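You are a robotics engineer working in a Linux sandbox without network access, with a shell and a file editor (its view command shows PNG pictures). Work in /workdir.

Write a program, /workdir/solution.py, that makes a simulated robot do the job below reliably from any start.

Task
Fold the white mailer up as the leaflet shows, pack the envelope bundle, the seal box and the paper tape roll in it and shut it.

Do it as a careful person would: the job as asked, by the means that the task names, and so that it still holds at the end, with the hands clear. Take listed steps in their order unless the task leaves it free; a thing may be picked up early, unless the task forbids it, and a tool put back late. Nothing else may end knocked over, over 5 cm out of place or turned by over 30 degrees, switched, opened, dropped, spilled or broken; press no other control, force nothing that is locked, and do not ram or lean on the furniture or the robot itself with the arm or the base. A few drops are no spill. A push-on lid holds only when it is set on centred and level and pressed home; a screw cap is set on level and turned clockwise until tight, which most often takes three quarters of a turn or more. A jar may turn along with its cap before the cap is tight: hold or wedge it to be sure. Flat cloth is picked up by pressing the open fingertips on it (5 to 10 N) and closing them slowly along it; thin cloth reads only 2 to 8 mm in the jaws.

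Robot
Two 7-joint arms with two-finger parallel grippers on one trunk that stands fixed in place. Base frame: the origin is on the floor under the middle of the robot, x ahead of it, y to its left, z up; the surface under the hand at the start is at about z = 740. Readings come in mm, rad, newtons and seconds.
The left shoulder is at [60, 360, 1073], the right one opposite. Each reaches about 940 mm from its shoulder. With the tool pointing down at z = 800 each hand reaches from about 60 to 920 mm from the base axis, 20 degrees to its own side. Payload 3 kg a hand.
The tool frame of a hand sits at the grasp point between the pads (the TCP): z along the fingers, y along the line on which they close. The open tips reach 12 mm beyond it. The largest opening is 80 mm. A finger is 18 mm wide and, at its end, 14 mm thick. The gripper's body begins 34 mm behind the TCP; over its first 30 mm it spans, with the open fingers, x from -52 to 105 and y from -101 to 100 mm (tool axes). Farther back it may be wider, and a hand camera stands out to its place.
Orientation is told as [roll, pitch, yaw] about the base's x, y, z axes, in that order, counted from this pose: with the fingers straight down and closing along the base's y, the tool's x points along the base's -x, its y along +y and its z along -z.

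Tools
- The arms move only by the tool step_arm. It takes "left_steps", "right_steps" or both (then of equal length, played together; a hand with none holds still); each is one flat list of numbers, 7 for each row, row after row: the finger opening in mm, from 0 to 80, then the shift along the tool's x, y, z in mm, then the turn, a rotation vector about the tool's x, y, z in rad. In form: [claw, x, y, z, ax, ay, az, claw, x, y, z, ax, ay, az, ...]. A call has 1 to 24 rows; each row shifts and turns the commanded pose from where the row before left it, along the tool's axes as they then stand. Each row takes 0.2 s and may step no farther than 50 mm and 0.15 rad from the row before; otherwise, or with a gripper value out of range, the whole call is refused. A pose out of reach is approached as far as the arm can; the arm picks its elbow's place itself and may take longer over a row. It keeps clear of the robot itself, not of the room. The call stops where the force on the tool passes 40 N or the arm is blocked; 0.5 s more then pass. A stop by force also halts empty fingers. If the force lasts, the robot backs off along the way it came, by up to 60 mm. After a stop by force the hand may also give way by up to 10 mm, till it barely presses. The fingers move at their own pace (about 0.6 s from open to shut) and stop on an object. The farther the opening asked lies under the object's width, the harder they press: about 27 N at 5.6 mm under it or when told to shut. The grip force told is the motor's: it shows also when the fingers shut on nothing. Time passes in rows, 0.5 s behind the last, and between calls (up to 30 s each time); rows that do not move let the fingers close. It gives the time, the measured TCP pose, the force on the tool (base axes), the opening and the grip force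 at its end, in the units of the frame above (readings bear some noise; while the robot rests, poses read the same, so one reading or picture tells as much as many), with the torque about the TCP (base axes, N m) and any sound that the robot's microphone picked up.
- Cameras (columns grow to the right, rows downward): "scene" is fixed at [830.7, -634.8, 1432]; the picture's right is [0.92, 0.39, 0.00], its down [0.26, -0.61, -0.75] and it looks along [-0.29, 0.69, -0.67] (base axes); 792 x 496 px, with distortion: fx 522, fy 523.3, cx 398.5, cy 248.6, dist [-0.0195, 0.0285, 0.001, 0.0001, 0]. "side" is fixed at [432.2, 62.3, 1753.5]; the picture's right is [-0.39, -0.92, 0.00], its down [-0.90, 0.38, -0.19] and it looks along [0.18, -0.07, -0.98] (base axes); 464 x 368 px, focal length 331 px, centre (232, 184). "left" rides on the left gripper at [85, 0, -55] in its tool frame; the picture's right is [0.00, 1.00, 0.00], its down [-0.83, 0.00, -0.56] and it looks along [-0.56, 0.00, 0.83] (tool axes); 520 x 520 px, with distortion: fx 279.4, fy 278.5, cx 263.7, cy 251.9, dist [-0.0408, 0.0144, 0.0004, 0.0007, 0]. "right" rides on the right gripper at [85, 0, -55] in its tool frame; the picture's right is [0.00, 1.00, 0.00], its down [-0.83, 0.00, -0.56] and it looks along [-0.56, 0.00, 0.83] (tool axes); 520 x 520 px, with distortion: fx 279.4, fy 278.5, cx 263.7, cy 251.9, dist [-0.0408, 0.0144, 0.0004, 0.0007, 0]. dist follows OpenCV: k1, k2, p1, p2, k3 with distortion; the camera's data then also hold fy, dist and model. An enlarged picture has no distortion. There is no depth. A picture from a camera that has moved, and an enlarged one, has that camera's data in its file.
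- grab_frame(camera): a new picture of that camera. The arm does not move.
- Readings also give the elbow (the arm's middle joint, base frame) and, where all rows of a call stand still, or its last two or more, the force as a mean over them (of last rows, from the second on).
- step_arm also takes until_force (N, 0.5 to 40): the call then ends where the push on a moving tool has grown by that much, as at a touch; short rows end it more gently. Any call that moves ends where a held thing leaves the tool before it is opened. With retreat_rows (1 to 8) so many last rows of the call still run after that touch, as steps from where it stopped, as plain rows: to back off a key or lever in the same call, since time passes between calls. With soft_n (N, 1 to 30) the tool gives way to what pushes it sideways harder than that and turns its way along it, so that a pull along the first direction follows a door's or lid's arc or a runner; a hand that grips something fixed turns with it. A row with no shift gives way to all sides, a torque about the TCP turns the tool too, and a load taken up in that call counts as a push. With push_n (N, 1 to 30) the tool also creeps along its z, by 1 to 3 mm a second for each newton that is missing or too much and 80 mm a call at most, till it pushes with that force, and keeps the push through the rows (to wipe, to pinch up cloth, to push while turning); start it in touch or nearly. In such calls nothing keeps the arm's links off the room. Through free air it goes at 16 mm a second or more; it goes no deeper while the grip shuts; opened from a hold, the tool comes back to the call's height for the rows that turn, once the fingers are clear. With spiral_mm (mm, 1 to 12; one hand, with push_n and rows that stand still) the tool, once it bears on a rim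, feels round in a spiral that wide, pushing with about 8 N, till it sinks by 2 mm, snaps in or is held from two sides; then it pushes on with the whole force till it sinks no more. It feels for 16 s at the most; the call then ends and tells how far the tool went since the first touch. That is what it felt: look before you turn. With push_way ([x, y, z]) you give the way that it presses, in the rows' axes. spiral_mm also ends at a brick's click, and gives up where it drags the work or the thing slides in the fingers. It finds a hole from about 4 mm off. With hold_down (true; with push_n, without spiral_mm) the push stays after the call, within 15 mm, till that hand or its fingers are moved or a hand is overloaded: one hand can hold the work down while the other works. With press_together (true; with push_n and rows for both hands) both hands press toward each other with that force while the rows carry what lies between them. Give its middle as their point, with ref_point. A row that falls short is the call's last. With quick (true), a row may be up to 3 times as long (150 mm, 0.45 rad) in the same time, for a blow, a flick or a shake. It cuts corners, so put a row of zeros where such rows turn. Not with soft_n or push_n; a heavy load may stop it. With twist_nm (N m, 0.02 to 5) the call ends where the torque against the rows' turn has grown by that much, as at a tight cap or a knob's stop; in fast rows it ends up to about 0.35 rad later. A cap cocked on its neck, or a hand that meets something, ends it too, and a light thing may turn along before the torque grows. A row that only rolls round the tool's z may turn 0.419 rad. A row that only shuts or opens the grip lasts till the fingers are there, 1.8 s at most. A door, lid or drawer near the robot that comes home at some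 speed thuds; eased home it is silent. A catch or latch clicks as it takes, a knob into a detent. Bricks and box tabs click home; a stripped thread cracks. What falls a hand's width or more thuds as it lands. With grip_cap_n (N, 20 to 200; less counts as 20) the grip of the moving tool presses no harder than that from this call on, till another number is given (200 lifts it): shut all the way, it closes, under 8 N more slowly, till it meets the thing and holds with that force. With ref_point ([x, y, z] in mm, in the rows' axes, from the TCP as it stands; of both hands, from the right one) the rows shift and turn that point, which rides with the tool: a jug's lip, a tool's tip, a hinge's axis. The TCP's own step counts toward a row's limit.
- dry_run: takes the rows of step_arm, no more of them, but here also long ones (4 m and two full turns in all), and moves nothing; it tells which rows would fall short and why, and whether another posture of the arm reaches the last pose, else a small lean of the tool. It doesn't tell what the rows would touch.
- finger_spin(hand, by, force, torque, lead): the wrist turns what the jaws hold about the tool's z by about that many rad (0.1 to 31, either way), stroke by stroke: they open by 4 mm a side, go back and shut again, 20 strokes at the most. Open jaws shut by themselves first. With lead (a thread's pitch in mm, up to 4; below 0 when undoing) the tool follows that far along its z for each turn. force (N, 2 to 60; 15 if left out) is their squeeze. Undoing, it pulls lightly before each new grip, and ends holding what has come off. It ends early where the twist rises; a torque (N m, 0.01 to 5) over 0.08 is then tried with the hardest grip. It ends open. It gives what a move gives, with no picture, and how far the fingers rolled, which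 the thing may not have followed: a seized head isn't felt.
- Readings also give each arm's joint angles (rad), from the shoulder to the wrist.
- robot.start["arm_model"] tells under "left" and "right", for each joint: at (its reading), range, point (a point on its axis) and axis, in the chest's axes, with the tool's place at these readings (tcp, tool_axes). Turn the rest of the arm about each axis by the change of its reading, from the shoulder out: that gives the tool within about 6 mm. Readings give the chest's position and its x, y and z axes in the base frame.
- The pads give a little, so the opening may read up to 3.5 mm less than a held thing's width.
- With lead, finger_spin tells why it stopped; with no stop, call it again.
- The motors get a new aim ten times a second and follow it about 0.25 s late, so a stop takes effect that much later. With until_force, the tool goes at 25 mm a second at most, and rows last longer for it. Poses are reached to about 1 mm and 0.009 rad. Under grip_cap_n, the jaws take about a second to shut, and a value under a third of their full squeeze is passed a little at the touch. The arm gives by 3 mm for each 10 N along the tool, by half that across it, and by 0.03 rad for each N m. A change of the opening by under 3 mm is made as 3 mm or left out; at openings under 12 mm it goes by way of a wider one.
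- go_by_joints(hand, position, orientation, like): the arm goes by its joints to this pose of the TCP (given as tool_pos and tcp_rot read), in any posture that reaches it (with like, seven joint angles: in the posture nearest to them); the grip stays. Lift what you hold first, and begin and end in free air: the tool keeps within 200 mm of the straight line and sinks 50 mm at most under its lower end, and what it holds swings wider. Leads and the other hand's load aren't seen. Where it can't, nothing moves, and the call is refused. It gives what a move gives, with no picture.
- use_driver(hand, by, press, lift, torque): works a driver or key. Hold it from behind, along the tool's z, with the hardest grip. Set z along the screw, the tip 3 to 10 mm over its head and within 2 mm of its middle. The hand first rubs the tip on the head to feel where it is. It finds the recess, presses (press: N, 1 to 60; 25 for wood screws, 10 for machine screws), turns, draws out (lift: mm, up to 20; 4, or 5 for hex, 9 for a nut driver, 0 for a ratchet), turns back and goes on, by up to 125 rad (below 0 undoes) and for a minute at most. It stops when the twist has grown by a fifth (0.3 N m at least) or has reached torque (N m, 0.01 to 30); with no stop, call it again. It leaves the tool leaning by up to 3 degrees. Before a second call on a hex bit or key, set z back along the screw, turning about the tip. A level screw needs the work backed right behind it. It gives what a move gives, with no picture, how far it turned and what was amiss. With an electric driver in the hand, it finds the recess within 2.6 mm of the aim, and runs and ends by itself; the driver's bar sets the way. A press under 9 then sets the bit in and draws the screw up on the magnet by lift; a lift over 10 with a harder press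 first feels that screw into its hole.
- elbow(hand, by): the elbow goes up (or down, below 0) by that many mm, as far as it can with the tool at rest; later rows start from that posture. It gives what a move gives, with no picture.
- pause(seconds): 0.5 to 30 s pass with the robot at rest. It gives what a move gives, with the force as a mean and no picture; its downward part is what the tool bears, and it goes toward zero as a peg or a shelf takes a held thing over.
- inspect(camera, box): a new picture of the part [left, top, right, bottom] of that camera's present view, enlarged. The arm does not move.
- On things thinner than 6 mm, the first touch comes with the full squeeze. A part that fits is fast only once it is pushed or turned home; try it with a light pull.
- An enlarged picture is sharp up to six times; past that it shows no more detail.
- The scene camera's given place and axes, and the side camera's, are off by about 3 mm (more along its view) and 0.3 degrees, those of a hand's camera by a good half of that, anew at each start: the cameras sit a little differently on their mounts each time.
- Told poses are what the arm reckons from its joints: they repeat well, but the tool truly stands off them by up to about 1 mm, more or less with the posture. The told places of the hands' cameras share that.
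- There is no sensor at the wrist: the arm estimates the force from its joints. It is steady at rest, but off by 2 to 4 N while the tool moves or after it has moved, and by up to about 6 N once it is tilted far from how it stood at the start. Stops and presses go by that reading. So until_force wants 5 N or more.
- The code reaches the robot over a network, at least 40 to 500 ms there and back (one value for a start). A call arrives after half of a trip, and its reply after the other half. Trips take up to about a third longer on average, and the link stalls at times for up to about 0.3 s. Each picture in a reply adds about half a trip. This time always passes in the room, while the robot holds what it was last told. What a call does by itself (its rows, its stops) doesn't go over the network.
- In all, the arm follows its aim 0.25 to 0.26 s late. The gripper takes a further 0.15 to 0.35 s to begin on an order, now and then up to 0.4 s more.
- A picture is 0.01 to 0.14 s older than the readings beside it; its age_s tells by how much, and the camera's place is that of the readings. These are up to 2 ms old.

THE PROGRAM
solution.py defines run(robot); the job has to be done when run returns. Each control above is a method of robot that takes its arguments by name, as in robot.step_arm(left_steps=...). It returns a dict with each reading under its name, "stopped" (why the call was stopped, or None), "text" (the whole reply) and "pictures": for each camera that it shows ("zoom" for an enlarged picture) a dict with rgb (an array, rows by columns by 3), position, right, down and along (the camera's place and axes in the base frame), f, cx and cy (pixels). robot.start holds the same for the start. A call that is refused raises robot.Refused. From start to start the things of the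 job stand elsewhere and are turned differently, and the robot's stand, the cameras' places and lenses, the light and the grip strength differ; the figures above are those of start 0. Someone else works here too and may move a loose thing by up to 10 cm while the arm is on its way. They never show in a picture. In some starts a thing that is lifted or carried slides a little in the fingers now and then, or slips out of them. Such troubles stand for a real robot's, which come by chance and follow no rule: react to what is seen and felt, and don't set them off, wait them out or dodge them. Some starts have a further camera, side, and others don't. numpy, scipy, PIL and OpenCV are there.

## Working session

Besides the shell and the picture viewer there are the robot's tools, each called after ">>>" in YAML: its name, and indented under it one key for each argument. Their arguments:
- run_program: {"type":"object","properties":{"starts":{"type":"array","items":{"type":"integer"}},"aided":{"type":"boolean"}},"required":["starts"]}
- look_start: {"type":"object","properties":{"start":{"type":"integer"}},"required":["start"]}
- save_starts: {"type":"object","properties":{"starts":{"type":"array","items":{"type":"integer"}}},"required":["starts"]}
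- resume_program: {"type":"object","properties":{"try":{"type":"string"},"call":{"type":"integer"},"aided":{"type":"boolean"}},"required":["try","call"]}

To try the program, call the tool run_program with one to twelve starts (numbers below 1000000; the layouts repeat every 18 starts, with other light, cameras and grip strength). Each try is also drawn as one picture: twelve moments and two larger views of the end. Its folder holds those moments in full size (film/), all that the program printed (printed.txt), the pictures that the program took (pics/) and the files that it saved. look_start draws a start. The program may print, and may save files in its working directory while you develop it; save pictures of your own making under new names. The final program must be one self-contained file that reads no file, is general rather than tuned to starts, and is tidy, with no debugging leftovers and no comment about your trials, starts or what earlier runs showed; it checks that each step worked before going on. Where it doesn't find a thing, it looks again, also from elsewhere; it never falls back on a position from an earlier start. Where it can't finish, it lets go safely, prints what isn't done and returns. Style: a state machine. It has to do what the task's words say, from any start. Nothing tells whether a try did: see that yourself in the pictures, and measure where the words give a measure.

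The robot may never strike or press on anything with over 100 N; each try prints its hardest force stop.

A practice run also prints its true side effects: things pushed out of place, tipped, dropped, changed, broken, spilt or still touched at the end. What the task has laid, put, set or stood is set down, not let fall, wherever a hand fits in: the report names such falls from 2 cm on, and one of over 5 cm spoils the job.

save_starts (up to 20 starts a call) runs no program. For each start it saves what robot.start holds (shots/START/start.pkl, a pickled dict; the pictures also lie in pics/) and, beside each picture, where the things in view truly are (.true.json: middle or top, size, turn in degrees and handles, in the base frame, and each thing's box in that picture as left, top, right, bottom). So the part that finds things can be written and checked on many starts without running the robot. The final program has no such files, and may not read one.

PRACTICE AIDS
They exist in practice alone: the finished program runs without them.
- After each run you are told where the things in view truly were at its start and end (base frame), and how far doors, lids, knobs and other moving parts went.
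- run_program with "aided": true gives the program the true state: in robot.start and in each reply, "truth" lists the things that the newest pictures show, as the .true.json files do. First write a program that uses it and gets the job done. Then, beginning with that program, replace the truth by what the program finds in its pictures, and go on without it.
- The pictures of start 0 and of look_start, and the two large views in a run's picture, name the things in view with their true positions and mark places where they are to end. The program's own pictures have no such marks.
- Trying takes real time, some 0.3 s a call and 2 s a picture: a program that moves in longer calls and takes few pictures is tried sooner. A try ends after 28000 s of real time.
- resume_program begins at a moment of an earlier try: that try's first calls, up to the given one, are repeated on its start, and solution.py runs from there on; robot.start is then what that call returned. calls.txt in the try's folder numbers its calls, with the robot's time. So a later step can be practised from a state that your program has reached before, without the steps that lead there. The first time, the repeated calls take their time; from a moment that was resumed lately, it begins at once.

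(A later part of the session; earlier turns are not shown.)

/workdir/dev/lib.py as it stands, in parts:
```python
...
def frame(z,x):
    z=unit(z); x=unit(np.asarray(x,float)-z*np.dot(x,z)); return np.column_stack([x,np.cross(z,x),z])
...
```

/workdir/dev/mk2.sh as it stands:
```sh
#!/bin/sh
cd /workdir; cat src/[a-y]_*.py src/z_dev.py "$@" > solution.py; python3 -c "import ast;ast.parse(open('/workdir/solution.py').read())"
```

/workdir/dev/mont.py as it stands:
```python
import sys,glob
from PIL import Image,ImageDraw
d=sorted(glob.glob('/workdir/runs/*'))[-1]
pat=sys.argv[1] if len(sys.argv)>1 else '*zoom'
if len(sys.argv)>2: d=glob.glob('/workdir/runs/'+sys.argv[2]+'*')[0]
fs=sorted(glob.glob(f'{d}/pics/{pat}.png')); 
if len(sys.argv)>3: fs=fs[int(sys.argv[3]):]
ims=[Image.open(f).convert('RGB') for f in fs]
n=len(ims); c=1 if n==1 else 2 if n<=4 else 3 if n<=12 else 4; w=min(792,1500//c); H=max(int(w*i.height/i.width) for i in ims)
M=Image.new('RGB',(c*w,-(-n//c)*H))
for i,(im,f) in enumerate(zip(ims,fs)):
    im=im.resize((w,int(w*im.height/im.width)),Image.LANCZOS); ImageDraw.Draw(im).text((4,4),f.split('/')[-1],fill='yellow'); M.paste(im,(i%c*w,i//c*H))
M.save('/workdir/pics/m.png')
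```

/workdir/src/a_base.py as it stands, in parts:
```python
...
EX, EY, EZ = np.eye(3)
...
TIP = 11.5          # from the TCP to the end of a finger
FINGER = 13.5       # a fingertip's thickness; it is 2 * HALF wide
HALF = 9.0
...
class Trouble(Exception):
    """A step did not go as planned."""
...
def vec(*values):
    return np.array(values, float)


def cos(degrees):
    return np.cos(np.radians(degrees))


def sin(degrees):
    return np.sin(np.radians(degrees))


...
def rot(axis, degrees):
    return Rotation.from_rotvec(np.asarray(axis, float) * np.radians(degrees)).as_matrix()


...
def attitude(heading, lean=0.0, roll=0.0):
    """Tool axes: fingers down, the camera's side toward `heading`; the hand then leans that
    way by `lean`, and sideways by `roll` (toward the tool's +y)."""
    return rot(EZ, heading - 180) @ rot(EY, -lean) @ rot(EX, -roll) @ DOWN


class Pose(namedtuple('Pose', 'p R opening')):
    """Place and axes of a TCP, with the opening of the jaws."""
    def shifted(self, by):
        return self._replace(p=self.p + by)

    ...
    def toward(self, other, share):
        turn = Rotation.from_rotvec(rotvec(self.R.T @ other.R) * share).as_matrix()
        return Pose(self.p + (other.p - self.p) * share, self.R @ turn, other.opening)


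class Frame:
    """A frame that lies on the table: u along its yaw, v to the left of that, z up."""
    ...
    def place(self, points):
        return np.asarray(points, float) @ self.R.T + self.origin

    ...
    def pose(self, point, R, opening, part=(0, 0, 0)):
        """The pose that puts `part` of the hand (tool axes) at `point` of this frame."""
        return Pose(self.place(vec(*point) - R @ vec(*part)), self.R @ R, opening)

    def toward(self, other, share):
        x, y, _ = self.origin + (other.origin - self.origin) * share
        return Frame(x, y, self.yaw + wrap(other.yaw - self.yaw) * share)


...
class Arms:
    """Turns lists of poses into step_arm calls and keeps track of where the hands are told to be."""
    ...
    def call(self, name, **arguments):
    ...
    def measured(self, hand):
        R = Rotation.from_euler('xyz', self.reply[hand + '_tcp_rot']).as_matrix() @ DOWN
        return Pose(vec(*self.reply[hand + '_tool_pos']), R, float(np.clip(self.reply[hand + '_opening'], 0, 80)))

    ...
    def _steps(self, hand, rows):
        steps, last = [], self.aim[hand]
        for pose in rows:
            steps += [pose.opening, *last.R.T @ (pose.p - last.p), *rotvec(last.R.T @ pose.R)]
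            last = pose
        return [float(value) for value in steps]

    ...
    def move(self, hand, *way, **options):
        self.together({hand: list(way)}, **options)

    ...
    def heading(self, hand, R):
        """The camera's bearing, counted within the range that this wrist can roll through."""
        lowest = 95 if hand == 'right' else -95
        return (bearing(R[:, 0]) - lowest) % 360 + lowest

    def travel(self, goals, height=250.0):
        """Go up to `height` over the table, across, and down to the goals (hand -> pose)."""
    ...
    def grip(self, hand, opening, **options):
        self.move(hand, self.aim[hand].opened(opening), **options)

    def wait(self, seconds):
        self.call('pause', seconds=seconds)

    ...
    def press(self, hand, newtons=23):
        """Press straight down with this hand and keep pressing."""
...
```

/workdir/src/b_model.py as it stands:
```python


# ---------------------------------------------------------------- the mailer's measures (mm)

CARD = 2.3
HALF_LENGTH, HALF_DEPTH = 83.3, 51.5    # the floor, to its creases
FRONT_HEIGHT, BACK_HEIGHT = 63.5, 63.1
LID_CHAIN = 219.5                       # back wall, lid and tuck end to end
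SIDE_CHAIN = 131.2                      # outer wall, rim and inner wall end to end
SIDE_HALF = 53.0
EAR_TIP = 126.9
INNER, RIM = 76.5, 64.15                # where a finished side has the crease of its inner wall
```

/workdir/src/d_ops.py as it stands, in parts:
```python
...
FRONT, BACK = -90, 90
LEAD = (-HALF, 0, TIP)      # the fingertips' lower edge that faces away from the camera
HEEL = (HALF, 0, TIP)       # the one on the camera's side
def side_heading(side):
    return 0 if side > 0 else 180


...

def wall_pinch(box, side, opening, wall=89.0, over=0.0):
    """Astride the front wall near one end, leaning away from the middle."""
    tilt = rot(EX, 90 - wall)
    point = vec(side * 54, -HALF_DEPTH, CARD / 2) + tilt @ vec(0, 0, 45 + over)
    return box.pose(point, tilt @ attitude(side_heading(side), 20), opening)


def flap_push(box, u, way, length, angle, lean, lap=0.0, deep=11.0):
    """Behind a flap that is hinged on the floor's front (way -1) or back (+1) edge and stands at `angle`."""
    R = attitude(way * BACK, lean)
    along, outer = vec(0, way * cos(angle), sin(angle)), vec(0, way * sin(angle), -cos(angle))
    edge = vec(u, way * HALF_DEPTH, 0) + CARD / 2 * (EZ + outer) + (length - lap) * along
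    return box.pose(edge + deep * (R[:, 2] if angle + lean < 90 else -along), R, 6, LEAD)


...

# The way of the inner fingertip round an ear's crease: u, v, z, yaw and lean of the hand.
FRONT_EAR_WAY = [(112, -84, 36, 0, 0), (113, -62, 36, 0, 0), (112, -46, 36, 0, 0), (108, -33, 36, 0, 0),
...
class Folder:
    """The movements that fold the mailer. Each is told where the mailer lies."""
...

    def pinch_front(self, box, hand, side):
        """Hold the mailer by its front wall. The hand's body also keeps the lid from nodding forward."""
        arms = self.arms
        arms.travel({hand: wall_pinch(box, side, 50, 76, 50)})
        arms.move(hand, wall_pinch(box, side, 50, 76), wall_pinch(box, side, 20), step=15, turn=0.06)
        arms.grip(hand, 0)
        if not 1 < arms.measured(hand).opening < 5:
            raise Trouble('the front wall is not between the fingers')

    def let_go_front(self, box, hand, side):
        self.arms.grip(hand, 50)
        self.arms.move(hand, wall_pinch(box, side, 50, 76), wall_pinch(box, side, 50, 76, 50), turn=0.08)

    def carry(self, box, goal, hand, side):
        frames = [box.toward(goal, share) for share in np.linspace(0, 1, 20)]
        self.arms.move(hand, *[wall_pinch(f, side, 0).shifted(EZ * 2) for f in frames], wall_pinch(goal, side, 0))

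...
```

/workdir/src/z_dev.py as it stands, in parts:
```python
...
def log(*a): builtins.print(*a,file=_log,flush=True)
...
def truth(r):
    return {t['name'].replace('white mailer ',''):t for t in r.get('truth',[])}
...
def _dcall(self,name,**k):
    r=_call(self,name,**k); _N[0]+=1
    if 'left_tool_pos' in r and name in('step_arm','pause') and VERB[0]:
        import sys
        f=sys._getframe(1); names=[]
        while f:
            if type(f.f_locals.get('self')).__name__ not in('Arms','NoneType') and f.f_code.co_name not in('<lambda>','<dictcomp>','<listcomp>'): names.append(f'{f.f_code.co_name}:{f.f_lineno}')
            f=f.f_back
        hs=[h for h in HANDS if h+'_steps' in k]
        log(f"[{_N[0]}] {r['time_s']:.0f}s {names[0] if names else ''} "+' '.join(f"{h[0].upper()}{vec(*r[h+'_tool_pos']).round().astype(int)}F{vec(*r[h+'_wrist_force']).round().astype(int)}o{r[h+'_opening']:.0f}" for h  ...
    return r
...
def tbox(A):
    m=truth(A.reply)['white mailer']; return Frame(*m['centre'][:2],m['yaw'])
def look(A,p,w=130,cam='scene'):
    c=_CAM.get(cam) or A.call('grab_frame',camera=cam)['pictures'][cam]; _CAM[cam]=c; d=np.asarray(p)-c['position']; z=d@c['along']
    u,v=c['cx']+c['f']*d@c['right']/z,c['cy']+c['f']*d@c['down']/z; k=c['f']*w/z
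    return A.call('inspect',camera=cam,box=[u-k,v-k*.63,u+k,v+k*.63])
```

>>> resume_program:
  try: "037_start0"
  call: 181
  aided: true

```text
start 0: the program ran to its end; ended at 408 s after 17 calls; force stops 0; side effects: none; picture: runs/040_start0/film.png
truly, at the start (base frame, mm): white mailer middle [577.0, 17.0, 742.0], turned -116.0 degrees; envelope bundle middle [601.0, 285.0, 748.0], turned -61.0 degrees; white mailer inside top [580.0, 15.0, 743.0], turned -116.0 degrees; seal box middle [458.0, 253.0, 748.0], turned 26.0 degrees; paper tape roll middle [612.0, -287.0, 748.0], turned 27.0 degrees; white mailer right inner wall middle [497.0, -149.0, 742.0], turned to -0.0 degrees (shut 90.0, open 0.0); white mailer right wall top middle [512.0, -118.0, 742.0], turned to -0.0 degrees (shut 90.0, open 0.0); white mailer right outer wall middle [527.0, -87.0, 742.0], turned to -0.0 degrees (shut 90.0, open 0.0); white mailer left inner wall middle [657.0, 182.0, 741.0], turned to -0.0 degrees (shut 90.0, open 0.0); white mailer right back ear middle [606.0, -111.0, 741.0], turned to 0.0 degrees (shut 90.0, open 0.0); white mailer left wall top middle [642.0, 152.0, 741.0], turned to -0.0 degrees (shut 90.0, open 0.0); white mailer right front ear middle [459.0, -40.0, 742.0], turned to 0.0 degrees (shut 90.0, open 0.0); white mailer left front ear middle [548.0, 145.0, 742.0], turned to -0.0 degrees (shut 90.0, open 0.0); white mailer right lid wing middle [683.0, -140.0, 741.0], turned to 0.0 degrees (shut 90.0, open 0.0); gusset envelope left flap middle [599.0, -381.0, 741.0], turned to -0.0 degrees (shut 90.0, open 0.0); white mailer left outer wall middle [627.0, 120.0, 742.0], turned to -0.0 degrees (shut 90.0, open 0.0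)
truly, at the end (base frame, mm): white mailer middle [560.0, -1.0, 741.0], turned -90.0 degrees; envelope bundle middle [601.0, 285.0, 748.0], turned -61.0 degrees; white mailer inside top [564.0, -1.0, 743.0], turned -90.0 degrees; seal box middle [458.0, 253.0, 748.0], turned 26.0 degrees; paper tape roll middle [684.0, -314.0, 748.0], turned 25.0 degrees; white mailer left lid wing middle [607.0, 95.0, 854.0], turned to 0.1 degrees (shut 90.0, open 0.0); white mailer left wall top middle [560.0, 80.0, 805.0], turned to 89.1 degrees (shut 90.0, open 0.0); white mailer right lid wing middle [608.0, -95.0, 854.0], turned to -0.5 degrees (shut 90.0, open 0.0); gusset envelope left flap middle [599.0, -381.0, 741.0], turned to -0.0 degrees (shut 90.0, open 0.0); white mailer left front ear middle [530.0, 79.0, 772.0], turned to 89.4 degrees (shut 90.0, open 0.0); white mailer right wall top middle [561.0, -81.0, 805.0], turned to 88.5 degrees (shut 90.0, open 0.0); white mailer left outer wall middle [560.0, 83.0, 773.0], turned to 89.6 degrees (shut 90.0, open 0.0); gusset envelope left gusset middle [599.0, -410.0, 741.0], turned to -0.0 degrees (shut 90.0, open 0.0); white mailer left inner wall middle [560.0, 76.0, 774.0], turned to 90.3 degrees (shut 90.0, open 0.0); gusset envelope bottom flap middle [483.0, -500.0, 741.0], turned to 0.0 degrees (shut 90.0, open 0.0); white mailer tuck flap middle [600.0, 0.0, 931.0], turned to -0.1 degrees (shut 90.0, open 0.0)
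truly, parts that move: white mailer right inner wall turns from 90 (shut) to 0 (open) degrees: -0 at the start, -0 to 90.9 on the way, 90.9 at the end; white mailer right wall top turns from 90 (shut) to 0 (open) degrees: -0 at the start, -0 to 88.5 on the way, 88.5 at the end; white mailer right outer wall turns from 90 (shut) to 0 (open) degrees: -0 at the start, -0 to 89.6 on the way, 89.6 at the end; white mailer left inner wall turns from 90 (shut) to 0 (open) degrees: -0 at the start, -0 to 109.4 on the way, 90.3 at the end; white mailer right back ear turns from 90 (shut) to 0 (open) degrees: 0 at the start, 0 to 0 on the way, 0 at the end; white mailer left wall top turns from 90 (shut) to 0 (open) degrees: -0 at the start, -0 to 90.3 on the way, 89.1 at the end; white mailer right front ear turns from 90 (shut) to 0 (open) degrees: 0 at the start, 0 to 0 on the way, 0 at the end; white mailer left front ear turns from 90 (shut) to 0 (open) degrees: -0 at the start, -0 to 89.5 on the way, 89.4 at the end
```

```bash
cd /workdir && dev/L 70 | grep -v feel_table | cut -c1-200;tail -1 runs/040*/calls.txt;  python3 dev/mont.py '*zoom' 040 -1
```

```text
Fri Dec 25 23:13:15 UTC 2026
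/workdir/runs/040_start0
[2] 382s lock_side:503 L[551  80 786]F[ 0 -2  0]o9 | ([560.0, 0.0, 742.0], -90.0, 0) bw=89 fw=89 lfe=90 liw=109 low=90 lwt=71 l=6 riw=91 row=90 rwt=88  
[3] 384s lock_side:508 L[551  81 786]F[ 1 -1  0]o12 | ([560.0, -1.0, 742.0], -90.0, 0) bw=89 fw=89 lfe=90 liw=109 low=90 lwt=70 l=6 riw=91 row=90 rwt=88  
[4] 386s lock_side:511 L[551  80 774]F[ 1 -3  0]o9 | ([560.0, 0.0, 742.0], -90.0, 0) bw=89 fw=89 lfe=90 liw=109 low=90 lwt=71 l=6 riw=91 row=90 rwt=88  
[5] 388s lock_side:512 L[552  80 772]F[-3  0 16]o12 | ([561.0, -1.0, 742.0], -90.0, 0) bw=89 fw=89 lfe=90 liw=89 low=90 lwt=90 l=6 riw=91 row=90 rwt=88  ['heard: click']
[6] 390s lock_side:515 L[551  81 777]F[ 0 -1  0]o60 | ([560.0, -1.0, 742.0], -90.0, 0) bw=89 fw=89 lfe=89 liw=90 low=90 lwt=89 l=6 riw=91 row=90 rwt=88  
[7] 391s leave_side:519 L[541  80 844]F[0 0 0]o60 | ([560.0, -1.0, 742.0], -90.0, 0) bw=89 fw=89 lfe=89 liw=90 low=90 lwt=89 l=6 riw=91 row=90 rwt=88  
[8] 395s  L[482 298 993]F[2 0 0]o80 | ([560.0, -1.0, 742.0], -90.0, 0) bw=89 fw=89 lfe=89 liw=90 low=90 lwt=89 l=6 riw=91 row=90 rwt=88  
[9] 396s  L[480 299 990]F[1 0 0]o80 | ([560.0, -1.0, 742.0], -90.0, 0) bw=89 fw=89 lfe=89 liw=90 low=90 lwt=89 l=6 riw=91 row=90 rwt=88  
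[10] 398s let_go_front:443 R[509 -55 786]F[-2  1  0]o50 | ([560.0, -1.0, 741.0], -90.0, 0) bw=89 fw=89 lfe=89 liw=90 low=90 lwt=89 l=6 riw=91 row=90 rwt=88  
[11] 399s let_go_front:444 R[485 -57 833]F[-2  3 -2]o50 | ([560.0, -1.0, 741.0], -90.0, 0) bw=89 fw=89 lfe=89 liw=90 low=90 lwt=89 l=6 riw=91 row=90 rwt=88  
[12] 404s  R[ 430 -299  993]F[-3  3  1]o80 | ([560.0, -1.0, 741.0], -90.0, 0) lfe=89 liw=90 low=90 lwt=89 row=90 rwt=88  
[13] 405s  R[ 430 -300  990]F[-3  3  2]o80 | ([560.0, -1.0, 741.0], -90.0, 0) lfe=89 liw=90 low=90 lwt=89 row=90 rwt=88  
[17] 408s   | ([560.0, -1.0, 741.0], -90.0, 0) lfe=89 liw=90 low=90 lwt=89 rwt=88  
198 407.6 s pause
```

```bash
cd /workdir
cat > dev/e28.py <<'E'
def dry(A,h,goal,tag):
    start=A.aim[h]; h0,h1=A.heading(h,start.R),A.heading(h,goal.R)
    rows=[start.toward(goal,s) for s in (.5,1)]
    r=A.call('dry_run',**{h+'_steps':A._steps(h,rows)}); log(tag,h,r['text'][:400].replace('\n',' / '))
def run(robot):
    A=Arms(robot); W=Folder(A)
    A.call('grab_frame',camera='side'); B=tbox(A); T=truth(A.reply)
    low=2.3
    for name,hand in (('envelope bundle','left'),('seal box','left'),('paper tape roll','right')):
        t=T[name]; side=1 if hand=='right' else -1
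        yaw=t['yaw']+90 if name!='paper tape roll' else 180
        lo=60 if hand=='left' else 125; heading=(yaw-lo)%180+lo
        I=Frame(*t['centre'][:2],heading+90); off=6.5 if 'bundle' in name else 4
        def hold(F,z,o,v=0): return F.pose((0,v-off,z+7.5),attitude(FRONT,8),o,HEEL)
        width=t['size'][0]
        A.travel({hand:hold(I,30,80)},120); A.move(hand,hold(I,0,80),step=15); A.grip(hand,0); log(name,'grip',A.reply[hand+'_opening'])
        A.move(hand,hold(I,28,0),step=15)
        A.travel({hand:hold(B,28,0,4.5).shifted(B.R@vec(side*200,-15,0))},45)
        A.move(hand,hold(B,28,0,4.5).shifted(B.R@vec(side*135,-15,0)),hold(B,78,0,4.5).shifted(B.R@vec(side*125,-15,0)),hold(B,78,0,4.5),step=25)
        A.call('grab_frame',camera=hand)
        A.move(hand,hold(B,max(low+1.5,15),0,4.5),step=12)
        A.grip(hand,width+10); A.move(hand,hold(B,90,width+10,0),step=25)
        A.call('grab_frame',camera=hand); log(truth(A.reply).get(name))
        low+=t['size'][2]
        A.travel({hand:Pose(B.place((side*250,-80,200)),attitude(180),80)},130)
    for h,side in (('right',1),('left',-1)):
        dry(A,h,B.pose((side*60,20,120),attitude(side_heading(side),70),60),'cam down')
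        dry(A,h,B.pose((side*60,20,120),attitude(side_heading(-side),-70),60),'cam up')
        dry(A,h,B.pose((side*90,0,75),attitude(side_heading(-side),-70),60),'rim cam up')
        dry(A,h,B.pose((side*90,0,75),attitude(side_heading(side),40),60),'rim 40')
        dry(A,h,B.pose((0,60,190),attitude(side_heading(side),0,side*55),60),'tuck roll')
        dry(A,h,B.pose((0,-30,100),attitude(side_heading(side),0,side*30),60),'close')
    A.call('grab_frame',camera='side'); look(A,B.place((0,0,80)),200); A.wait(1)
E
dev/mk2.sh dev/e28.py
```

```text
(no output)
```

>>> resume_program:
  try: "040_start0"
  call: 198
  aided: true

```text
start 0: the program ran to its end; ended at 486 s after 62 calls; force stops 0; side effects: none; picture: runs/041_start0/film.png
truly, at the start (base frame, mm): white mailer middle [577.0, 17.0, 742.0], turned -116.0 degrees; envelope bundle middle [601.0, 285.0, 748.0], turned -61.0 degrees; white mailer inside top [580.0, 15.0, 743.0], turned -116.0 degrees; seal box middle [458.0, 253.0, 748.0], turned 26.0 degrees; paper tape roll middle [612.0, -287.0, 748.0], turned 27.0 degrees; white mailer right inner wall middle [497.0, -149.0, 742.0], turned to -0.0 degrees (shut 90.0, open 0.0); white mailer right wall top middle [512.0, -118.0, 742.0], turned to -0.0 degrees (shut 90.0, open 0.0); white mailer right outer wall middle [527.0, -87.0, 742.0], turned to -0.0 degrees (shut 90.0, open 0.0); white mailer left inner wall middle [657.0, 182.0, 741.0], turned to -0.0 degrees (shut 90.0, open 0.0); white mailer right back ear middle [606.0, -111.0, 741.0], turned to 0.0 degrees (shut 90.0, open 0.0); white mailer left wall top middle [642.0, 152.0, 741.0], turned to -0.0 degrees (shut 90.0, open 0.0); white mailer right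 front ear middle [459.0, -40.0, 742.0], turned to 0.0 degrees (shut 90.0, open 0.0); white mailer left front ear middle [548.0, 145.0, 742.0], turned to -0.0 degrees (shut 90.0, open 0.0); white mailer right lid wing middle [683.0, -140.0, 741.0], turned to 0.0 degrees (shut 90.0, open 0.0); gusset envelope left flap middle [599.0, -381.0, 741.0], turned to -0.0 degrees (shut 90.0, open 0.0); white mailer left outer wall middle [627.0, 120.0, 742.0], turned to -0.0 degrees (shut 90.0, open 0.0)
truly, at the end (base frame, mm): white mailer middle [573.0, 1.0, 741.0], turned -95.0 degrees; envelope bundle middle [571.0, -1.0, 751.0], turned -93.0 degrees; white mailer inside top [577.0, 0.0, 743.0], turned -95.0 degrees; seal box middle [564.0, -1.0, 768.0], turned 90.0 degrees; paper tape roll middle [564.0, 0.0, 784.0], turned 24.0 degrees; white mailer right lid wing middle [612.0, -98.0, 854.0], turned to -0.5 degrees (shut 90.0, open 0.0); white mailer left lid wing middle [628.0, 91.0, 854.0], turned to 0.1 degrees (shut 90.0, open 0.0); white mailer right wall top middle [566.0, -79.0, 805.0], turned to 88.5 degrees (shut 90.0, open 0.0); white mailer left wall top middle [580.0, 80.0, 805.0], turned to 89.1 degrees (shut 90.0, open 0.0); white mailer left front ear middle [551.0, 83.0, 772.0], turned to 89.4 degrees (shut 90.0, open 0.0); white mailer right front ear middle [537.0, -77.0, 772.0], turned to 89.4 degrees (shut 90.0, open 0.0); white mailer right outer wall middle [566.0, -83.0, 773.0], turned to 89.6 degrees (shut 90.0, open 0.0); white mailer left outer wall middle [580.0, 84.0, 773.0], turned to 89.6 degrees (shut 90.0, open 0.0); white mailer right inner wall middle [566.0, -76.0, 774.0], turned to 90.9 degrees (shut 90.0, open 0.0); white mailer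 left inner wall middle [580.0, 77.0, 774.0], turned to 90.3 degrees (shut 90.0, open 0.0); gusset envelope left flap middle [599.0, -381.0, 741.0], turned to -0.0 degrees (shut 90.0, open 0.0)
truly, parts that move: white mailer right inner wall turns from 90 (shut) to 0 (open) degrees: -0 at the start, -0 to 90.9 on the way, 90.9 at the end; white mailer right wall top turns from 90 (shut) to 0 (open) degrees: -0 at the start, -0 to 88.5 on the way, 88.5 at the end; white mailer right outer wall turns from 90 (shut) to 0 (open) degrees: -0 at the start, -0 to 89.6 on the way, 89.6 at the end; white mailer left inner wall turns from 90 (shut) to 0 (open) degrees: -0 at the start, -0 to 109.4 on the way, 90.3 at the end; white mailer right back ear turns from 90 (shut) to 0 (open) degrees: 0 at the start, 0 to 0 on the way, 0 at the end; white mailer left wall top turns from 90 (shut) to 0 (open) degrees: -0 at the start, -0 to 90.3 on the way, 89.1 at the end; white mailer right front ear turns from 90 (shut) to 0 (open) degrees: 0 at the start, 0 to 89.4 on the way, 89.4 at the end; white mailer left front ear turns from 90 (shut) to 0 (open) degrees: -0 at the start, -0 to 89.5 on the way, 89.4 at the end
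```

```bash
cd /workdir && dev/L 90 | grep -v feel_table | sed 's/ bw=.*//; s/ lfe=.*//' | cut -c1-330;tail -1 runs/041*/calls.txt;  python3 dev/mont.py '*' 041 -9
```

```text
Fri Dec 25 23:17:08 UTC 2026
/workdir/runs/041_start0
[2] 410s  L[602 285 790]F[1 0 0]o80 | ([560.0, -1.0, 741.0], -90.0, 0)
[3] 412s  L[602 285 790]F[1 0 0]o80 | ([560.0, -1.0, 741.0], -90.0, 0)
[4] 413s  L[602 286 760]F[0 0 0]o80 | ([560.0, -1.0, 741.0], -90.0, 0)
[5] 414s  L[602 286 760]F[0 1 0]o55 | ([560.0, -1.0, 741.0], -90.0, 0)
envelope bundle grip 55.1
[6] 416s  L[602 286 788]F[2 0 0]o55 | ([560.0, -1.0, 741.0], -90.0, 0)
[7] 418s  L[550 199 788]F[1 1 0]o55 | ([560.0, -1.0, 741.0], -90.0, 0)
[8] 419s  L[550 199 789]F[0 1 0]o55 | ([560.0, -1.0, 741.0], -90.0, 0)
[9] 422s  L[564  -1 838]F[1 2 0]o55 | ([565.0, 0.0, 743.0], -92.0, 1)
[11] 424s  L[564  -1 774]F[0 0 0]o55 | ([565.0, 0.0, 741.0], -92.0, 0)
[12] 425s  L[564  -1 774]F[0 0 0]o66 | ([565.0, 0.0, 741.0], -92.0, 0)
[13] 427s  L[560  -1 849]F[ 0  1 -1]o66 | ([565.0, 0.0, 742.0], -92.0, 0)
{'name': 'envelope bundle', 'centre': [562.0, -1.0, 751.0], 'size': [56.0, 87.0, 17.0], 'yaw': -90.0, 'tilt': 0, 'foot_top_z': [743.0, 760.0]}
[15] 430s  L[480 248 940]F[1 0 1]o80 | ([565.0, 0.0, 741.0], -92.0, 0) fw=89
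[16] 431s  L[480 249 940]F[0 0 0]o80 | ([565.0, 0.0, 741.0], -92.0, 0) fw=89
[17] 436s  L[459 251 791]F[0 1 0]o80 | ([565.0, 0.0, 741.0], -92.0, 0)
[18] 436s  L[460 250 790]F[0 0 0]o80 | ([565.0, 0.0, 741.0], -92.0, 0)
[19] 438s  L[460 250 760]F[0 2 1]o80 | ([565.0, 0.0, 741.0], -92.0, 0)
[20] 439s  L[460 250 760]F[1 2 1]o39 | ([565.0, 0.0, 741.0], -92.0, 0)
seal box grip 38.8
[21] 440s  L[459 249 788]F[ 0  1 -1]o39 | ([565.0, 0.0, 741.0], -92.0, 0)
[22] 444s  L[553 199 788]F[2 1 0]o39 | ([565.0, 0.0, 741.0], -92.0, 0)
[23] 444s  L[553 199 788]F[1 1 1]o39 | ([565.0, 0.0, 741.0], -92.0, 0)
[24] 448s  L[568  -1 839]F[ 0  1 -1]o39 | ([573.0, 1.0, 742.0], -95.0, 0)
[26] 449s  L[567  -1 781]F[2 1 1]o39 | ([573.0, 1.0, 741.0], -95.0, 0)
[27] 451s  L[568  -1 781]F[0 0 1]o50 | ([573.0, 1.0, 741.0], -95.0, 0)
[28] 452s  L[564   0 850]F[0 0 0]o50 | ([573.0, 1.0, 741.0], -95.0, 0)
{'name': 'seal box', 'centre': [564.0, -1.0, 768.0], 'size': [40.0, 52.0, 16.0], 'yaw': 90.0, 'tilt': 0, 'foot_top_z': [760.0, 776.0]}
[30] 456s  L[481 249 940]F[1 0 0]o80 | ([573.0, 1.0, 741.0], -95.0, 0) fw=89
[31] 457s  L[481 249 940]F[1 0 1]o80 | ([573.0, 1.0, 741.0], -95.0, 0) fw=89
[32] 460s  R[ 688 -315  790]F[-1  2  0]o80 | ([573.0, 1.0, 741.0], -95.0, 0)
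[33] 461s  R[ 687 -314  790]F[-1  2  0]o80 | ([573.0, 1.0, 741.0], -95.0, 0)
[34] 462s  R[ 687 -314  760]F[-2  3  1]o80 | ([573.0, 1.0, 741.0], -95.0, 0)
[35] 464s  R[ 687 -314  760]F[-2  3  1]o45 | ([573.0, 1.0, 741.0], -95.0, 0)
paper tape roll grip 44.9
[36] 465s  R[ 687 -315  789]F[-2  2 -2]o45 | ([573.0, 1.0, 741.0], -95.0, 0)
[37] 468s  R[ 553 -200  788]F[-2  2  1]o45 | ([573.0, 1.0, 741.0], -95.0, 0)
[38] 469s  R[ 553 -201  789]F[-3  2  0]o45 | ([573.0, 1.0, 741.0], -95.0, 0)
[39] 472s  R[568  -2 838]F[-4  0  0]o45 | ([573.0, 1.0, 741.0], -95.0, 0)
[41] 474s  R[568  -1 798]F[-2  1  3]o45 | ([573.0, 1.0, 741.0], -95.0, 0)
[42] 475s  R[568  -1 798]F[-1  1  3]o56 | ([573.0, 1.0, 741.0], -95.0, 0)
[43] 476s  R[564  -1 851]F[ 0 -1  1]o56 | ([573.0, 1.0, 741.0], -95.0, 0)
{'name': 'paper tape roll', 'centre': [564.0, 0.0, 784.0], 'size': [46.0, 46.0, 16.0], 'yaw': 24.0, 'tilt': 0, 'foot_top_z': [776.0, 792.0]}
[45] 480s  R[ 480 -252  941]F[-2  2  2]o80 | ([573.0, 1.0, 741.0], -95.0, 0)
[46] 481s  R[ 481 -251  940]F[-2  2  2]o80 | ([573.0, 1.0, 741.0], -95.0, 0)
cam down right every row is in reach
cam up right every row is in reach
rim cam up right every row is in reach
rim 40 right every row is in reach
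tuck roll right every row is in reach
close right every row is in reach
cam down left every row is in reach
cam up left every row is in reach
rim cam up left every row is in reach
rim 40 left every row is in reach
tuck roll left every row is in reach
close left every row is in reach
[62] 486s   | ([573.0, 1.0, 741.0], -95.0, 0)
260 485.9 s pause
```

```bash
cd /workdir && python3 - <<'E'
s=open('src/d_ops.py').read()
a=s.index("def wall_pinch"); b=s.index("def flap_push")
s=s[:a]+'''def wall_pinch(box, grip, opening, wall=89.0, over=0.0):
    """Astride the front wall at `grip`, a pair of u and the hand's lean away from the middle."""
    u, lean = grip
    tilt = rot(EX, 90 - wall)
    point = vec(u, -HALF_DEPTH, CARD / 2) + tilt @ vec(0, 0, 45 + over)
    return box.pose(point, tilt @ attitude(side_heading(u), lean), opening)


def end_grip(side):
    return side * 54, 20


def middle_grip(side):
    return side * 18, 0


'''+s[b:]
s=s.replace("def pinch_front(self, box, hand, side):","def pinch_front(self, box, hand, grip):").replace("def let_go_front(self, box, hand, side):","def let_go_front(self, box, hand, grip):").replace("def carry(self, box, goal, hand, side):","def carry(self, box, goal, hand, grip):")
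s=s.replace("wall_pinch(box, side,","wall_pinch(box, grip,").replace("wall_pinch(f, side,","wall_pinch(f, grip,").replace("wall_pinch(goal, side,","wall_pinch(goal, grip,")
s=s.rstrip('\n')+'''

    def fold_wing(self, box, hand, side):
        """From the side: sweep the wing round with one finger and squeeze it flat against the lid."""
        arms, R = self.arms, attitude(side_heading(side), 70)

        def at(u, v, opening, pad=True):
            return box.pose((side * u, v, 122), R, opening, (-HALF, side * (opening / 2 + (0 if pad else FINGER)), TIP))

        def on_wing(angle):
            radius = 38 if angle < 90 else np.interp(angle, (90, 168), (24.5, 28))
            u = WING_HINGE + radius * cos(angle) + CARD / 2 * sin(angle)
            v = 51 - radius * sin(angle) + CARD / 2 * cos(angle)
            return at(u, v, 34 if angle < 90 else np.interp(angle, (90, 115, 150), (60.5, 54.5, 53)) - v, angle >= 90)

        outside = at(150, 68, 34, False)
        arms.travel({hand: outside}, 150)
        arms.move(hand, on_wing(-22), step=15)
        arms.move(hand, *map(on_wing, range(-12, 169, 6)), on_wing(168))
        arms.wait(3)
        arms.move(hand, *map(on_wing, range(156, 100, -12)), at(66, 22, 45), at(110, 22, 45), step=15)
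'''
open('src/d_ops.py','w').write(s)
open('src/b_model.py','a').write("WING_HINGE = 72.0\nLID, TUCK = 99.6, 56.8\n")
E
cat > dev/e29.py <<'E'
def run(robot):
    A=Arms(robot); W=Folder(A)
    A.call('grab_frame',camera='side'); B=tbox(A)
    W.pinch_front(B,'left',middle_grip(-1))
    G=Frame(570,0,-90); W.carry(B,G,'left',middle_grip(-1))
    _w=A.wait
    def wait(t): _w(t); look(A,G.place((40,20,110)),170); A.call('grab_frame',camera='right'); _w(.5)
    A.wait=wait
    W.fold_wing(tbox(A),'right',1)
    A.call('grab_frame',camera='side'); A.wait(1)
E
dev/mk2.sh dev/e29.py
```

```text
(no output)
```

>>> resume_program:
  try: "041_start0"
  call: 260
  aided: true

```text
start 0: the program ran to its end; ended at 528 s after 22 calls; force stops 0; side effects: post box front is still touched; post box lid is still touched; tape roll is still touched; picture: runs/042_start0/film.png
truly, at the start (base frame, mm): white mailer middle [577.0, 17.0, 742.0], turned -116.0 degrees; envelope bundle middle [601.0, 285.0, 748.0], turned -61.0 degrees; white mailer inside top [580.0, 15.0, 743.0], turned -116.0 degrees; seal box middle [458.0, 253.0, 748.0], turned 26.0 degrees; paper tape roll middle [612.0, -287.0, 748.0], turned 27.0 degrees; white mailer right inner wall middle [497.0, -149.0, 742.0], turned to -0.0 degrees (shut 90.0, open 0.0); white mailer right wall top middle [512.0, -118.0, 742.0], turned to -0.0 degrees (shut 90.0, open 0.0); white mailer right outer wall middle [527.0, -87.0, 742.0], turned to -0.0 degrees (shut 90.0, open 0.0); white mailer left inner wall middle [657.0, 182.0, 741.0], turned to -0.0 degrees (shut 90.0, open 0.0); white mailer right back ear middle [606.0, -111.0, 741.0], turned to 0.0 degrees (shut 90.0, open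 0.0); white mailer left wall top middle [642.0, 152.0, 741.0], turned to -0.0 degrees (shut 90.0, open 0.0); white mailer right front ear middle [459.0, -40.0, 742.0], turned to 0.0 degrees (shut 90.0, open 0.0); white mailer left front ear middle [548.0, 145.0, 742.0], turned to -0.0 degrees (shut 90.0, open 0.0); white mailer right lid wing middle [683.0, -140.0, 741.0], turned to 0.0 degrees (shut 90.0, open 0.0); gusset envelope left flap middle [599.0, -381.0, 741.0], turned to -0.0 degrees (shut 90.0, open 0.0); white mailer left outer wall middle [627.0, 120.0, 742.0], turned to -0.0 degrees (shut 90.0, open 0.0)
truly, at the end (base frame, mm): white mailer middle [571.0, -1.0, 742.0], turned -90.0 degrees; envelope bundle middle [568.0, -3.0, 751.0], turned -88.0 degrees; white mailer inside top [575.0, -1.0, 743.0], turned -90.0 degrees; seal box middle [570.0, -8.0, 768.0], turned 95.0 degrees; paper tape roll middle [554.0, -1.0, 799.0], turned 49.0 degrees; white mailer front wall middle [519.0, -1.0, 773.0], turned to 89.2 degrees (shut 90.0, open 0.0); white mailer right lid wing middle [596.0, -70.0, 852.0], turned to 98.9 degrees (shut 90.0, open 0.0); white mailer right wall top middle [571.0, -82.0, 805.0], turned to 87.9 degrees (shut 90.0, open 0.0); white mailer left wall top middle [570.0, 79.0, 805.0], turned to 88.6 degrees (shut 90.0, open 0.0); white mailer left outer wall middle [570.0, 82.0, 773.0], turned to 89.5 degrees (shut 90.0, open 0.0); white mailer right outer wall middle [571.0, -85.0, 773.0], turned to 89.6 degrees (shut 90.0, open 0.0); white mailer right inner wall middle [571.0, -78.0, 774.0], turned to 91.4 degrees (shut 90.0, open 0.0); white mailer back wall middle [622.0, -1.0, 773.0], turned to 89.2 degrees (shut 90.0,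 open 0.0); white mailer lid middle [618.0, -1.0, 854.0], turned to 6.4 degrees (shut 90.0, open 0.0); white mailer left lid wing middle [618.0, 94.0, 854.0], turned to 0.1 degrees (shut 90.0, open 0.0); white mailer tuck flap middle [610.0, -1.0, 931.0], turned to -0.1 degrees (shut 90.0, open 0.0)
truly, parts that move: white mailer right inner wall turns from 90 (shut) to 0 (open) degrees: -0 at the start, -0 to 91.4 on the way, 91.4 at the end; white mailer right wall top turns from 90 (shut) to 0 (open) degrees: -0 at the start, -0 to 88.5 on the way, 87.9 at the end; white mailer right outer wall turns from 90 (shut) to 0 (open) degrees: -0 at the start, -0 to 89.6 on the way, 89.6 at the end; white mailer left inner wall turns from 90 (shut) to 0 (open) degrees: -0 at the start, -0 to 90.7 on the way, 90.7 at the end; white mailer right back ear turns from 90 (shut) to 0 (open) degrees: 0 at the start, 0 to 0 on the way, 0 at the end; white mailer left wall top turns from 90 (shut) to 0 (open) degrees: -0 at the start, -0 to 89.1 on the way, 88.6 at the end; white mailer right front ear turns from 90 (shut) to 0 (open) degrees: 0 at the start, 0 to 0 on the way, 0 at the end; white mailer left front ear turns from 90 (shut) to 0 (open) degrees: -0 at the start, -0 to -0 on the way, -0 at the end
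```

```bash
cd /workdir && cat > dev/S <<'E'
#!/bin/sh
# short log: drop the finished side parts
/workdir/dev/L ${1:-90} | grep -v feel_table | sed -E 's/ (bw|fw|[lr]fe|[lr]be|[lr]iw|[lr]ow|[lr]wt)=(8[7-9]|9[0-2])\b//g' | cut -c1-${2:-220}; tail -1 $(ls -d /workdir/runs/* | tail -1)/calls.txt
E
chmod +x dev/S; dev/S;  python3 dev/mont.py '*zoom' 042 -2
```

```text
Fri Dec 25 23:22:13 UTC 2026
/workdir/runs/042_start0
[2] 491s pinch_front:447 L[499  26 833]F[2 1 0]o50 | ([573.0, 1.0, 741.0], -95.0, 0) l=7  
[3] 492s pinch_front:447 L[501  25 834]F[1 1 0]o50 | ([573.0, 1.0, 741.0], -95.0, 0) l=7  
[4] 494s pinch_front:448 L[523  22 788]F[0 1 3]o19 | ([575.0, 0.0, 741.0], -95.0, 0) l=7  
[5] 496s pinch_front:449 L[522  23 787]F[1 0 3]o3 | ([573.0, 0.0, 742.0], -95.0, 0) l=6  
[6] 500s carry:459 L[518  18 787]F[1 1 3]o3 | ([571.0, -1.0, 741.0], -90.0, 0) l=6  
[7] 506s fold_wing:555 R[ 670 -165  859]F[-3  2  4]o34 | ([571.0, -1.0, 741.0], -90.0, 0) l=6  
[8] 506s fold_wing:555 R[ 670 -165  858]F[-3  2  4]o34 | ([571.0, -1.0, 741.0], -90.0, 0) l=6  
[9] 508s fold_wing:556 R[ 667 -122  858]F[-1  1  2]o34 | ([571.0, -1.0, 741.0], -90.0, 0) l=6  
[10] 513s fold_wing:557 R[612 -72 858]F[-3 -1  2]o26 | ([572.0, 1.0, 742.0], -89.0, 0) l=4 rlw=123  
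[11] 516s fold_wing:557 R[619 -60 858]F[-3 -2  2]o9 | ([572.0, 1.0, 741.0], -89.0, 0) l=5 rlw=169  
[12] 520s fold_wing:558  | ([572.0, 1.0, 741.0], -89.0, 0) l=5 rlw=169  
[16] 522s fold_wing:558  | ([572.0, 1.0, 741.0], -89.0, 0) l=5 rlw=169  
[17] 524s fold_wing:559 R[ 615 -126  857]F[-2  2  3]o46 | ([571.0, -1.0, 741.0], -89.0, 0) l=6 rlw=99  
[19] 526s   | ([571.0, -1.0, 741.0], -90.0, 0) l=6 rlw=99  
[22] 528s   | ([571.0, -1.0, 741.0], -90.0, 0) l=6 rlw=99  
282 528.2 s pause
```

View /workdir/pics/m.png

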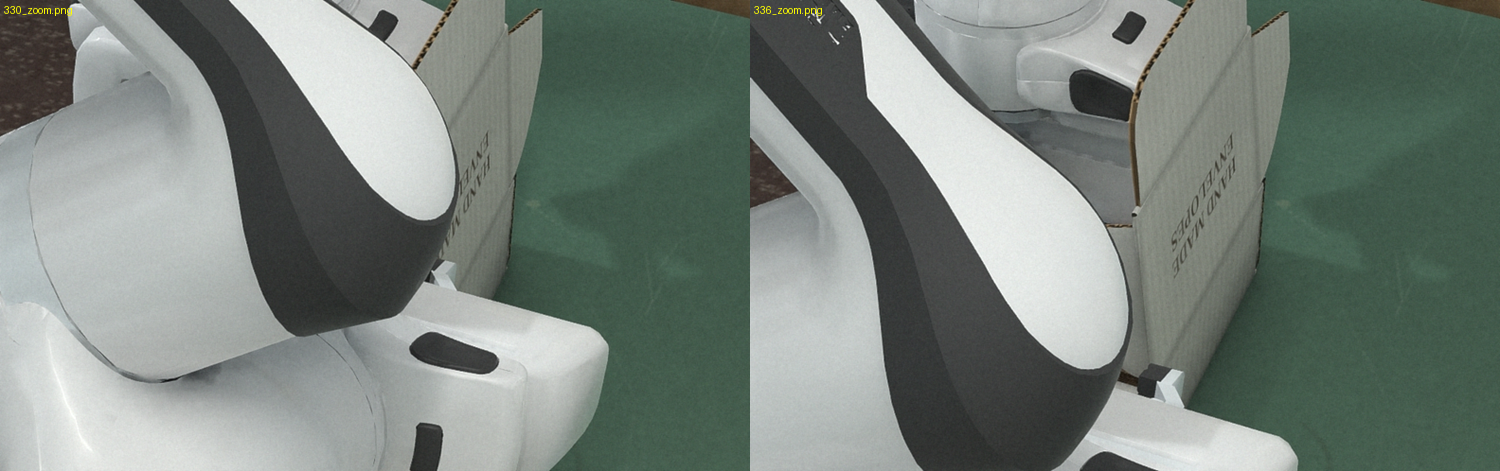

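```bash
cd /workdir
python3 - <<'E'
s=open('src/d_ops.py').read()
s=s.replace("return side * 18, 0","return side * 40, -12")
s=s.rstrip('\n')+'''

    # The tuck and the lid are worked with the jaws closing along v and the camera away from the holder.

    def hold_rim(self, box, hand, side):
        """Two fingertips on the outer edge of a finished side, clear of the lid's way."""
        pose = box.pose((side * 78, 0, RIM + CARD / 2 + 7), attitude(side_heading(side), 40), 60, LEAD)
        self.arms.travel({hand: pose}, 130)
        self.arms.press(hand, 14)

    def bend_tuck(self, box, hand, side, lid):
        """Pinch the tuck and tip it forward."""
        def pinched(lid, tuck, opening, reach=36.0):
            return lid_grip(box, side, on_tuck(lid, tuck, reach), lid + tuck, opening)

        arms = self.arms
        arms.travel({hand: pinched(lid, 0, 70, 80)}, 260)
        arms.move(hand, pinched(lid, 0, 70), step=20)
        arms.grip(hand, 0)
        if not 1 < arms.measured(hand).opening < 5:
            raise Trouble('the tuck is not between the fingers')
        arms.move(hand, *[pinched(lid + (-15 - lid) * share, 65 * share, 0) for share in np.linspace(0, 1, 14)])
        arms.wait(1)
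        arms.move(hand, *[pinched(-8, 45, 0)], turn=0.08)
        arms.move(hand, pinched(-8, 45, 60), pinched(-8, 45, 60), pinched(-8, 45, 60, 90))
'''
s=s.replace('''# The way of the inner fingertip round an ear''','''def on_tuck(lid, tuck, reach, off=0.0):
    """v and z of a point `reach` along the tuck and `off` outside it; the lid's angle counts from upright."""
    return (vec(HALF_DEPTH, BACK_HEIGHT + CARD / 2) + LID * vec(-sin(lid), cos(lid))
            + reach * vec(-sin(lid + tuck), cos(lid + tuck)) + off * vec(cos(lid + tuck), sin(lid + tuck)))


def lid_grip(box, side, place, roll, opening, ahead=0.0, tip=0.0):
    """The hand rolled toward the front; `place` is where its point `ahead` of the jaws' middle goes."""
    return box.pose((0, *place), attitude(side_heading(side), 0, side * roll), opening, (0, side * ahead, tip))


# The way of the inner fingertip round an ear''')
s+='''

class Packer:
    """Carries the small things. The jaws close along the `u` of a thing's frame."""

    def __init__(self, arms):
        self.arms = arms

    @staticmethod
    def grasp(frame, thing, height, opening, v=0.0):
        return frame.pose((0, v - thing.reach, height + 7.5), attitude(FRONT, 8), opening, HEEL)

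    def pick(self, hand, thing, place):
        arms = self.arms
        arms.travel({hand: self.grasp(place, thing, 30, 80)}, 120)
        arms.move(hand, self.grasp(place, thing, 0, 80), step=15)
        arms.grip(hand, 0)
        arms.move(hand, self.grasp(place, thing, 28, 0), step=15)
        if abs(arms.measured(hand).opening - thing.width) > 5:
            raise Trouble(f'the {thing.name} is not in the jaws')

    def bring(self, hand, thing, box, side):
        """Low over the table to the mailer's side, then over its rim, in front of the lid."""
        def at(u, height):
            return self.grasp(box, thing, height, 0, thing.reach - 20).shifted(box.R[:, 0] * side * u)

        self.arms.travel({hand: at(210, 28)}, 45)
        self.arms.move(hand, at(135, 28), at(125, 74), at(0, 74), step=25)

    def lay(self, hand, thing, box, height):
        arms, v = self.arms, min(4.5, thing.reach - 3 - 0.22 * max(0, height - 15))
        arms.move(hand, self.grasp(box, thing, 62, 0, min(v, thing.reach - 15)), self.grasp(box, thing, max(height + 1, 15), 0, v), step=12)
        arms.grip(hand, thing.width + 10)
        arms.move(hand, self.grasp(box, thing, 85, thing.width + 10, thing.reach - 22), step=25)
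'''
open('src/d_ops.py','w').write(s)
open('src/b_model.py','a').write('''
# `reach` is how far from its middle a thing is gripped, which keeps the hand away from the lid.
Thing = namedtuple('Thing', 'name width length height reach')
THINGS = (Thing('envelope bundle', 56, 87, 17, 14), Thing('seal box', 40, 52, 16, 6), Thing('paper tape roll', 46, 46, 16, 0))
''')
E
cat > dev/e30.py <<'E'
def run(robot):
    A=Arms(robot); W=Folder(A); P=Packer(A)
    A.call('grab_frame',camera='side'); B=tbox(A); T=truth(A.reply)
    low=2.3
    for th,hand in zip(THINGS,('left','left','right')):
        t=T[th.name]; side=1 if hand=='right' else -1
        yaw=t['yaw']+90 if 'roll' not in th.name else 180
        lo=60 if hand=='left' else 125; heading=(yaw-lo)%180+lo
        P.pick(hand,th,Frame(*t['centre'][:2],heading+90)); B=tbox(A); P.bring(hand,th,B,side); P.lay(hand,th,tbox(A),low)
        A.call('grab_frame',camera=hand); log(truth(A.reply).get(th.name))
        low+=th.height
        A.travel({hand:Pose(B.place((side*250,-80,200)),attitude(180),80)},130)
    for F,K,side in (('left','right',1),('right','left',-1)):
        A.call('grab_frame',camera='side'); B=tbox(A)
        W.pinch_front(B,F,middle_grip(-side)); W.fold_wing(tbox(A),K,side)
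        A.travel({K:Pose(B.place((side*280,-60,200)),attitude(side_heading(side)-90),80)},130)
        W.let_go_front(B,F,middle_grip(-side)); A.travel({F:Pose(B.place((-side*280,-60,200)),attitude(side_heading(-side)-90),80)},130)
    A.call('grab_frame',camera='side'); look(A,B.place((0,0,80)),200); A.wait(1)
E
dev/mk2.sh dev/e30.py
```

```text
(no output)
```

>>> resume_program:
  try: "040_start0"
  call: 198
  aided: true

```text
start 0: the program ran to its end; ended at 567 s after 83 calls; force stops 0; side effects: none; picture: runs/043_start0/film.png
truly, at the start (base frame, mm): white mailer middle [577.0, 17.0, 742.0], turned -116.0 degrees; envelope bundle middle [601.0, 285.0, 748.0], turned -61.0 degrees; white mailer inside top [580.0, 15.0, 743.0], turned -116.0 degrees; seal box middle [458.0, 253.0, 748.0], turned 26.0 degrees; paper tape roll middle [612.0, -287.0, 748.0], turned 27.0 degrees; white mailer right inner wall middle [497.0, -149.0, 742.0], turned to -0.0 degrees (shut 90.0, open 0.0); white mailer right wall top middle [512.0, -118.0, 742.0], turned to -0.0 degrees (shut 90.0, open 0.0); white mailer right outer wall middle [527.0, -87.0, 742.0], turned to -0.0 degrees (shut 90.0, open 0.0); white mailer left inner wall middle [657.0, 182.0, 741.0], turned to -0.0 degrees (shut 90.0, open 0.0); white mailer right back ear middle [606.0, -111.0, 741.0], turned to 0.0 degrees (shut 90.0, open 0.0); white mailer left wall top middle [642.0, 152.0, 741.0], turned to -0.0 degrees (shut 90.0, open 0.0); white mailer right front ear middle [459.0, -40.0, 742.0], turned to 0.0 degrees (shut 90.0, open 0.0); white mailer left front ear middle [548.0, 145.0, 742.0], turned to -0.0 degrees (shut 90.0, open 0.0); white mailer right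 lid wing middle [683.0, -140.0, 741.0], turned to 0.0 degrees (shut 90.0, open 0.0); gusset envelope left flap middle [599.0, -381.0, 741.0], turned to -0.0 degrees (shut 90.0, open 0.0); white mailer left outer wall middle [627.0, 120.0, 742.0], turned to -0.0 degrees (shut 90.0, open 0.0)
truly, at the end (base frame, mm): white mailer middle [563.0, 1.0, 741.0], turned -90.0 degrees; envelope bundle middle [566.0, -1.0, 751.0], turned -90.0 degrees; white mailer inside top [567.0, 1.0, 743.0], turned -90.0 degrees; seal box middle [564.0, 0.0, 768.0], turned 90.0 degrees; paper tape roll middle [554.0, 2.0, 784.0], turned 25.0 degrees; white mailer right lid wing middle [588.0, -68.0, 852.0], turned to 97.4 degrees (shut 90.0, open 0.0); white mailer left lid wing middle [587.0, 70.0, 852.0], turned to 98.3 degrees (shut 90.0, open 0.0); gusset envelope left flap middle [599.0, -381.0, 741.0], turned to -0.0 degrees (shut 90.0, open 0.0); white mailer right wall top middle [563.0, -79.0, 805.0], turned to 88.2 degrees (shut 90.0, open 0.0); white mailer left wall top middle [562.0, 81.0, 805.0], turned to 88.9 degrees (shut 90.0, open 0.0); gusset envelope left gusset middle [599.0, -410.0, 741.0], turned to -0.0 degrees (shut 90.0, open 0.0); white mailer right front ear middle [534.0, -79.0, 772.0], turned to 89.4 degrees (shut 90.0, open 0.0); white mailer left front ear middle [533.0, 81.0, 772.0], turned to 89.4 degrees (shut 90.0, open 0.0); white mailer right outer wall middle [563.0, -83.0, 773.0], turned to 89.6 degrees (shut 90.0, open 0.0); white mailer left outer wall middle [562.0, 84.0, 773.0], turned to 89.5 degrees (shut 90.0, open 0.0); white mailer right inner wall middle [563.0, -76.0, 774.0], turned to 91.2 degrees (shut 90.0, open 0.0)
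truly, parts that move: white mailer right inner wall turns from 90 (shut) to 0 (open) degrees: -0 at the start, -0 to 91.2 on the way, 91.2 at the end; white mailer right wall top turns from 90 (shut) to 0 (open) degrees: -0 at the start, -0 to 88.5 on the way, 88.2 at the end; white mailer right outer wall turns from 90 (shut) to 0 (open) degrees: -0 at the start, -0 to 89.6 on the way, 89.6 at the end; white mailer left inner wall turns from 90 (shut) to 0 (open) degrees: -0 at the start, -0 to 90.5 on the way, 90.5 at the end; white mailer right back ear turns from 90 (shut) to 0 (open) degrees: 0 at the start, 0 to 0 on the way, 0 at the end; white mailer left wall top turns from 90 (shut) to 0 (open) degrees: -0 at the start, -0 to 89.1 on the way, 88.9 at the end; white mailer right front ear turns from 90 (shut) to 0 (open) degrees: 0 at the start, 0 to 89.4 on the way, 89.4 at the end; white mailer left front ear turns from 90 (shut) to 0 (open) degrees: -0 at the start, -0 to 89.4 on the way, 89.4 at the end
```

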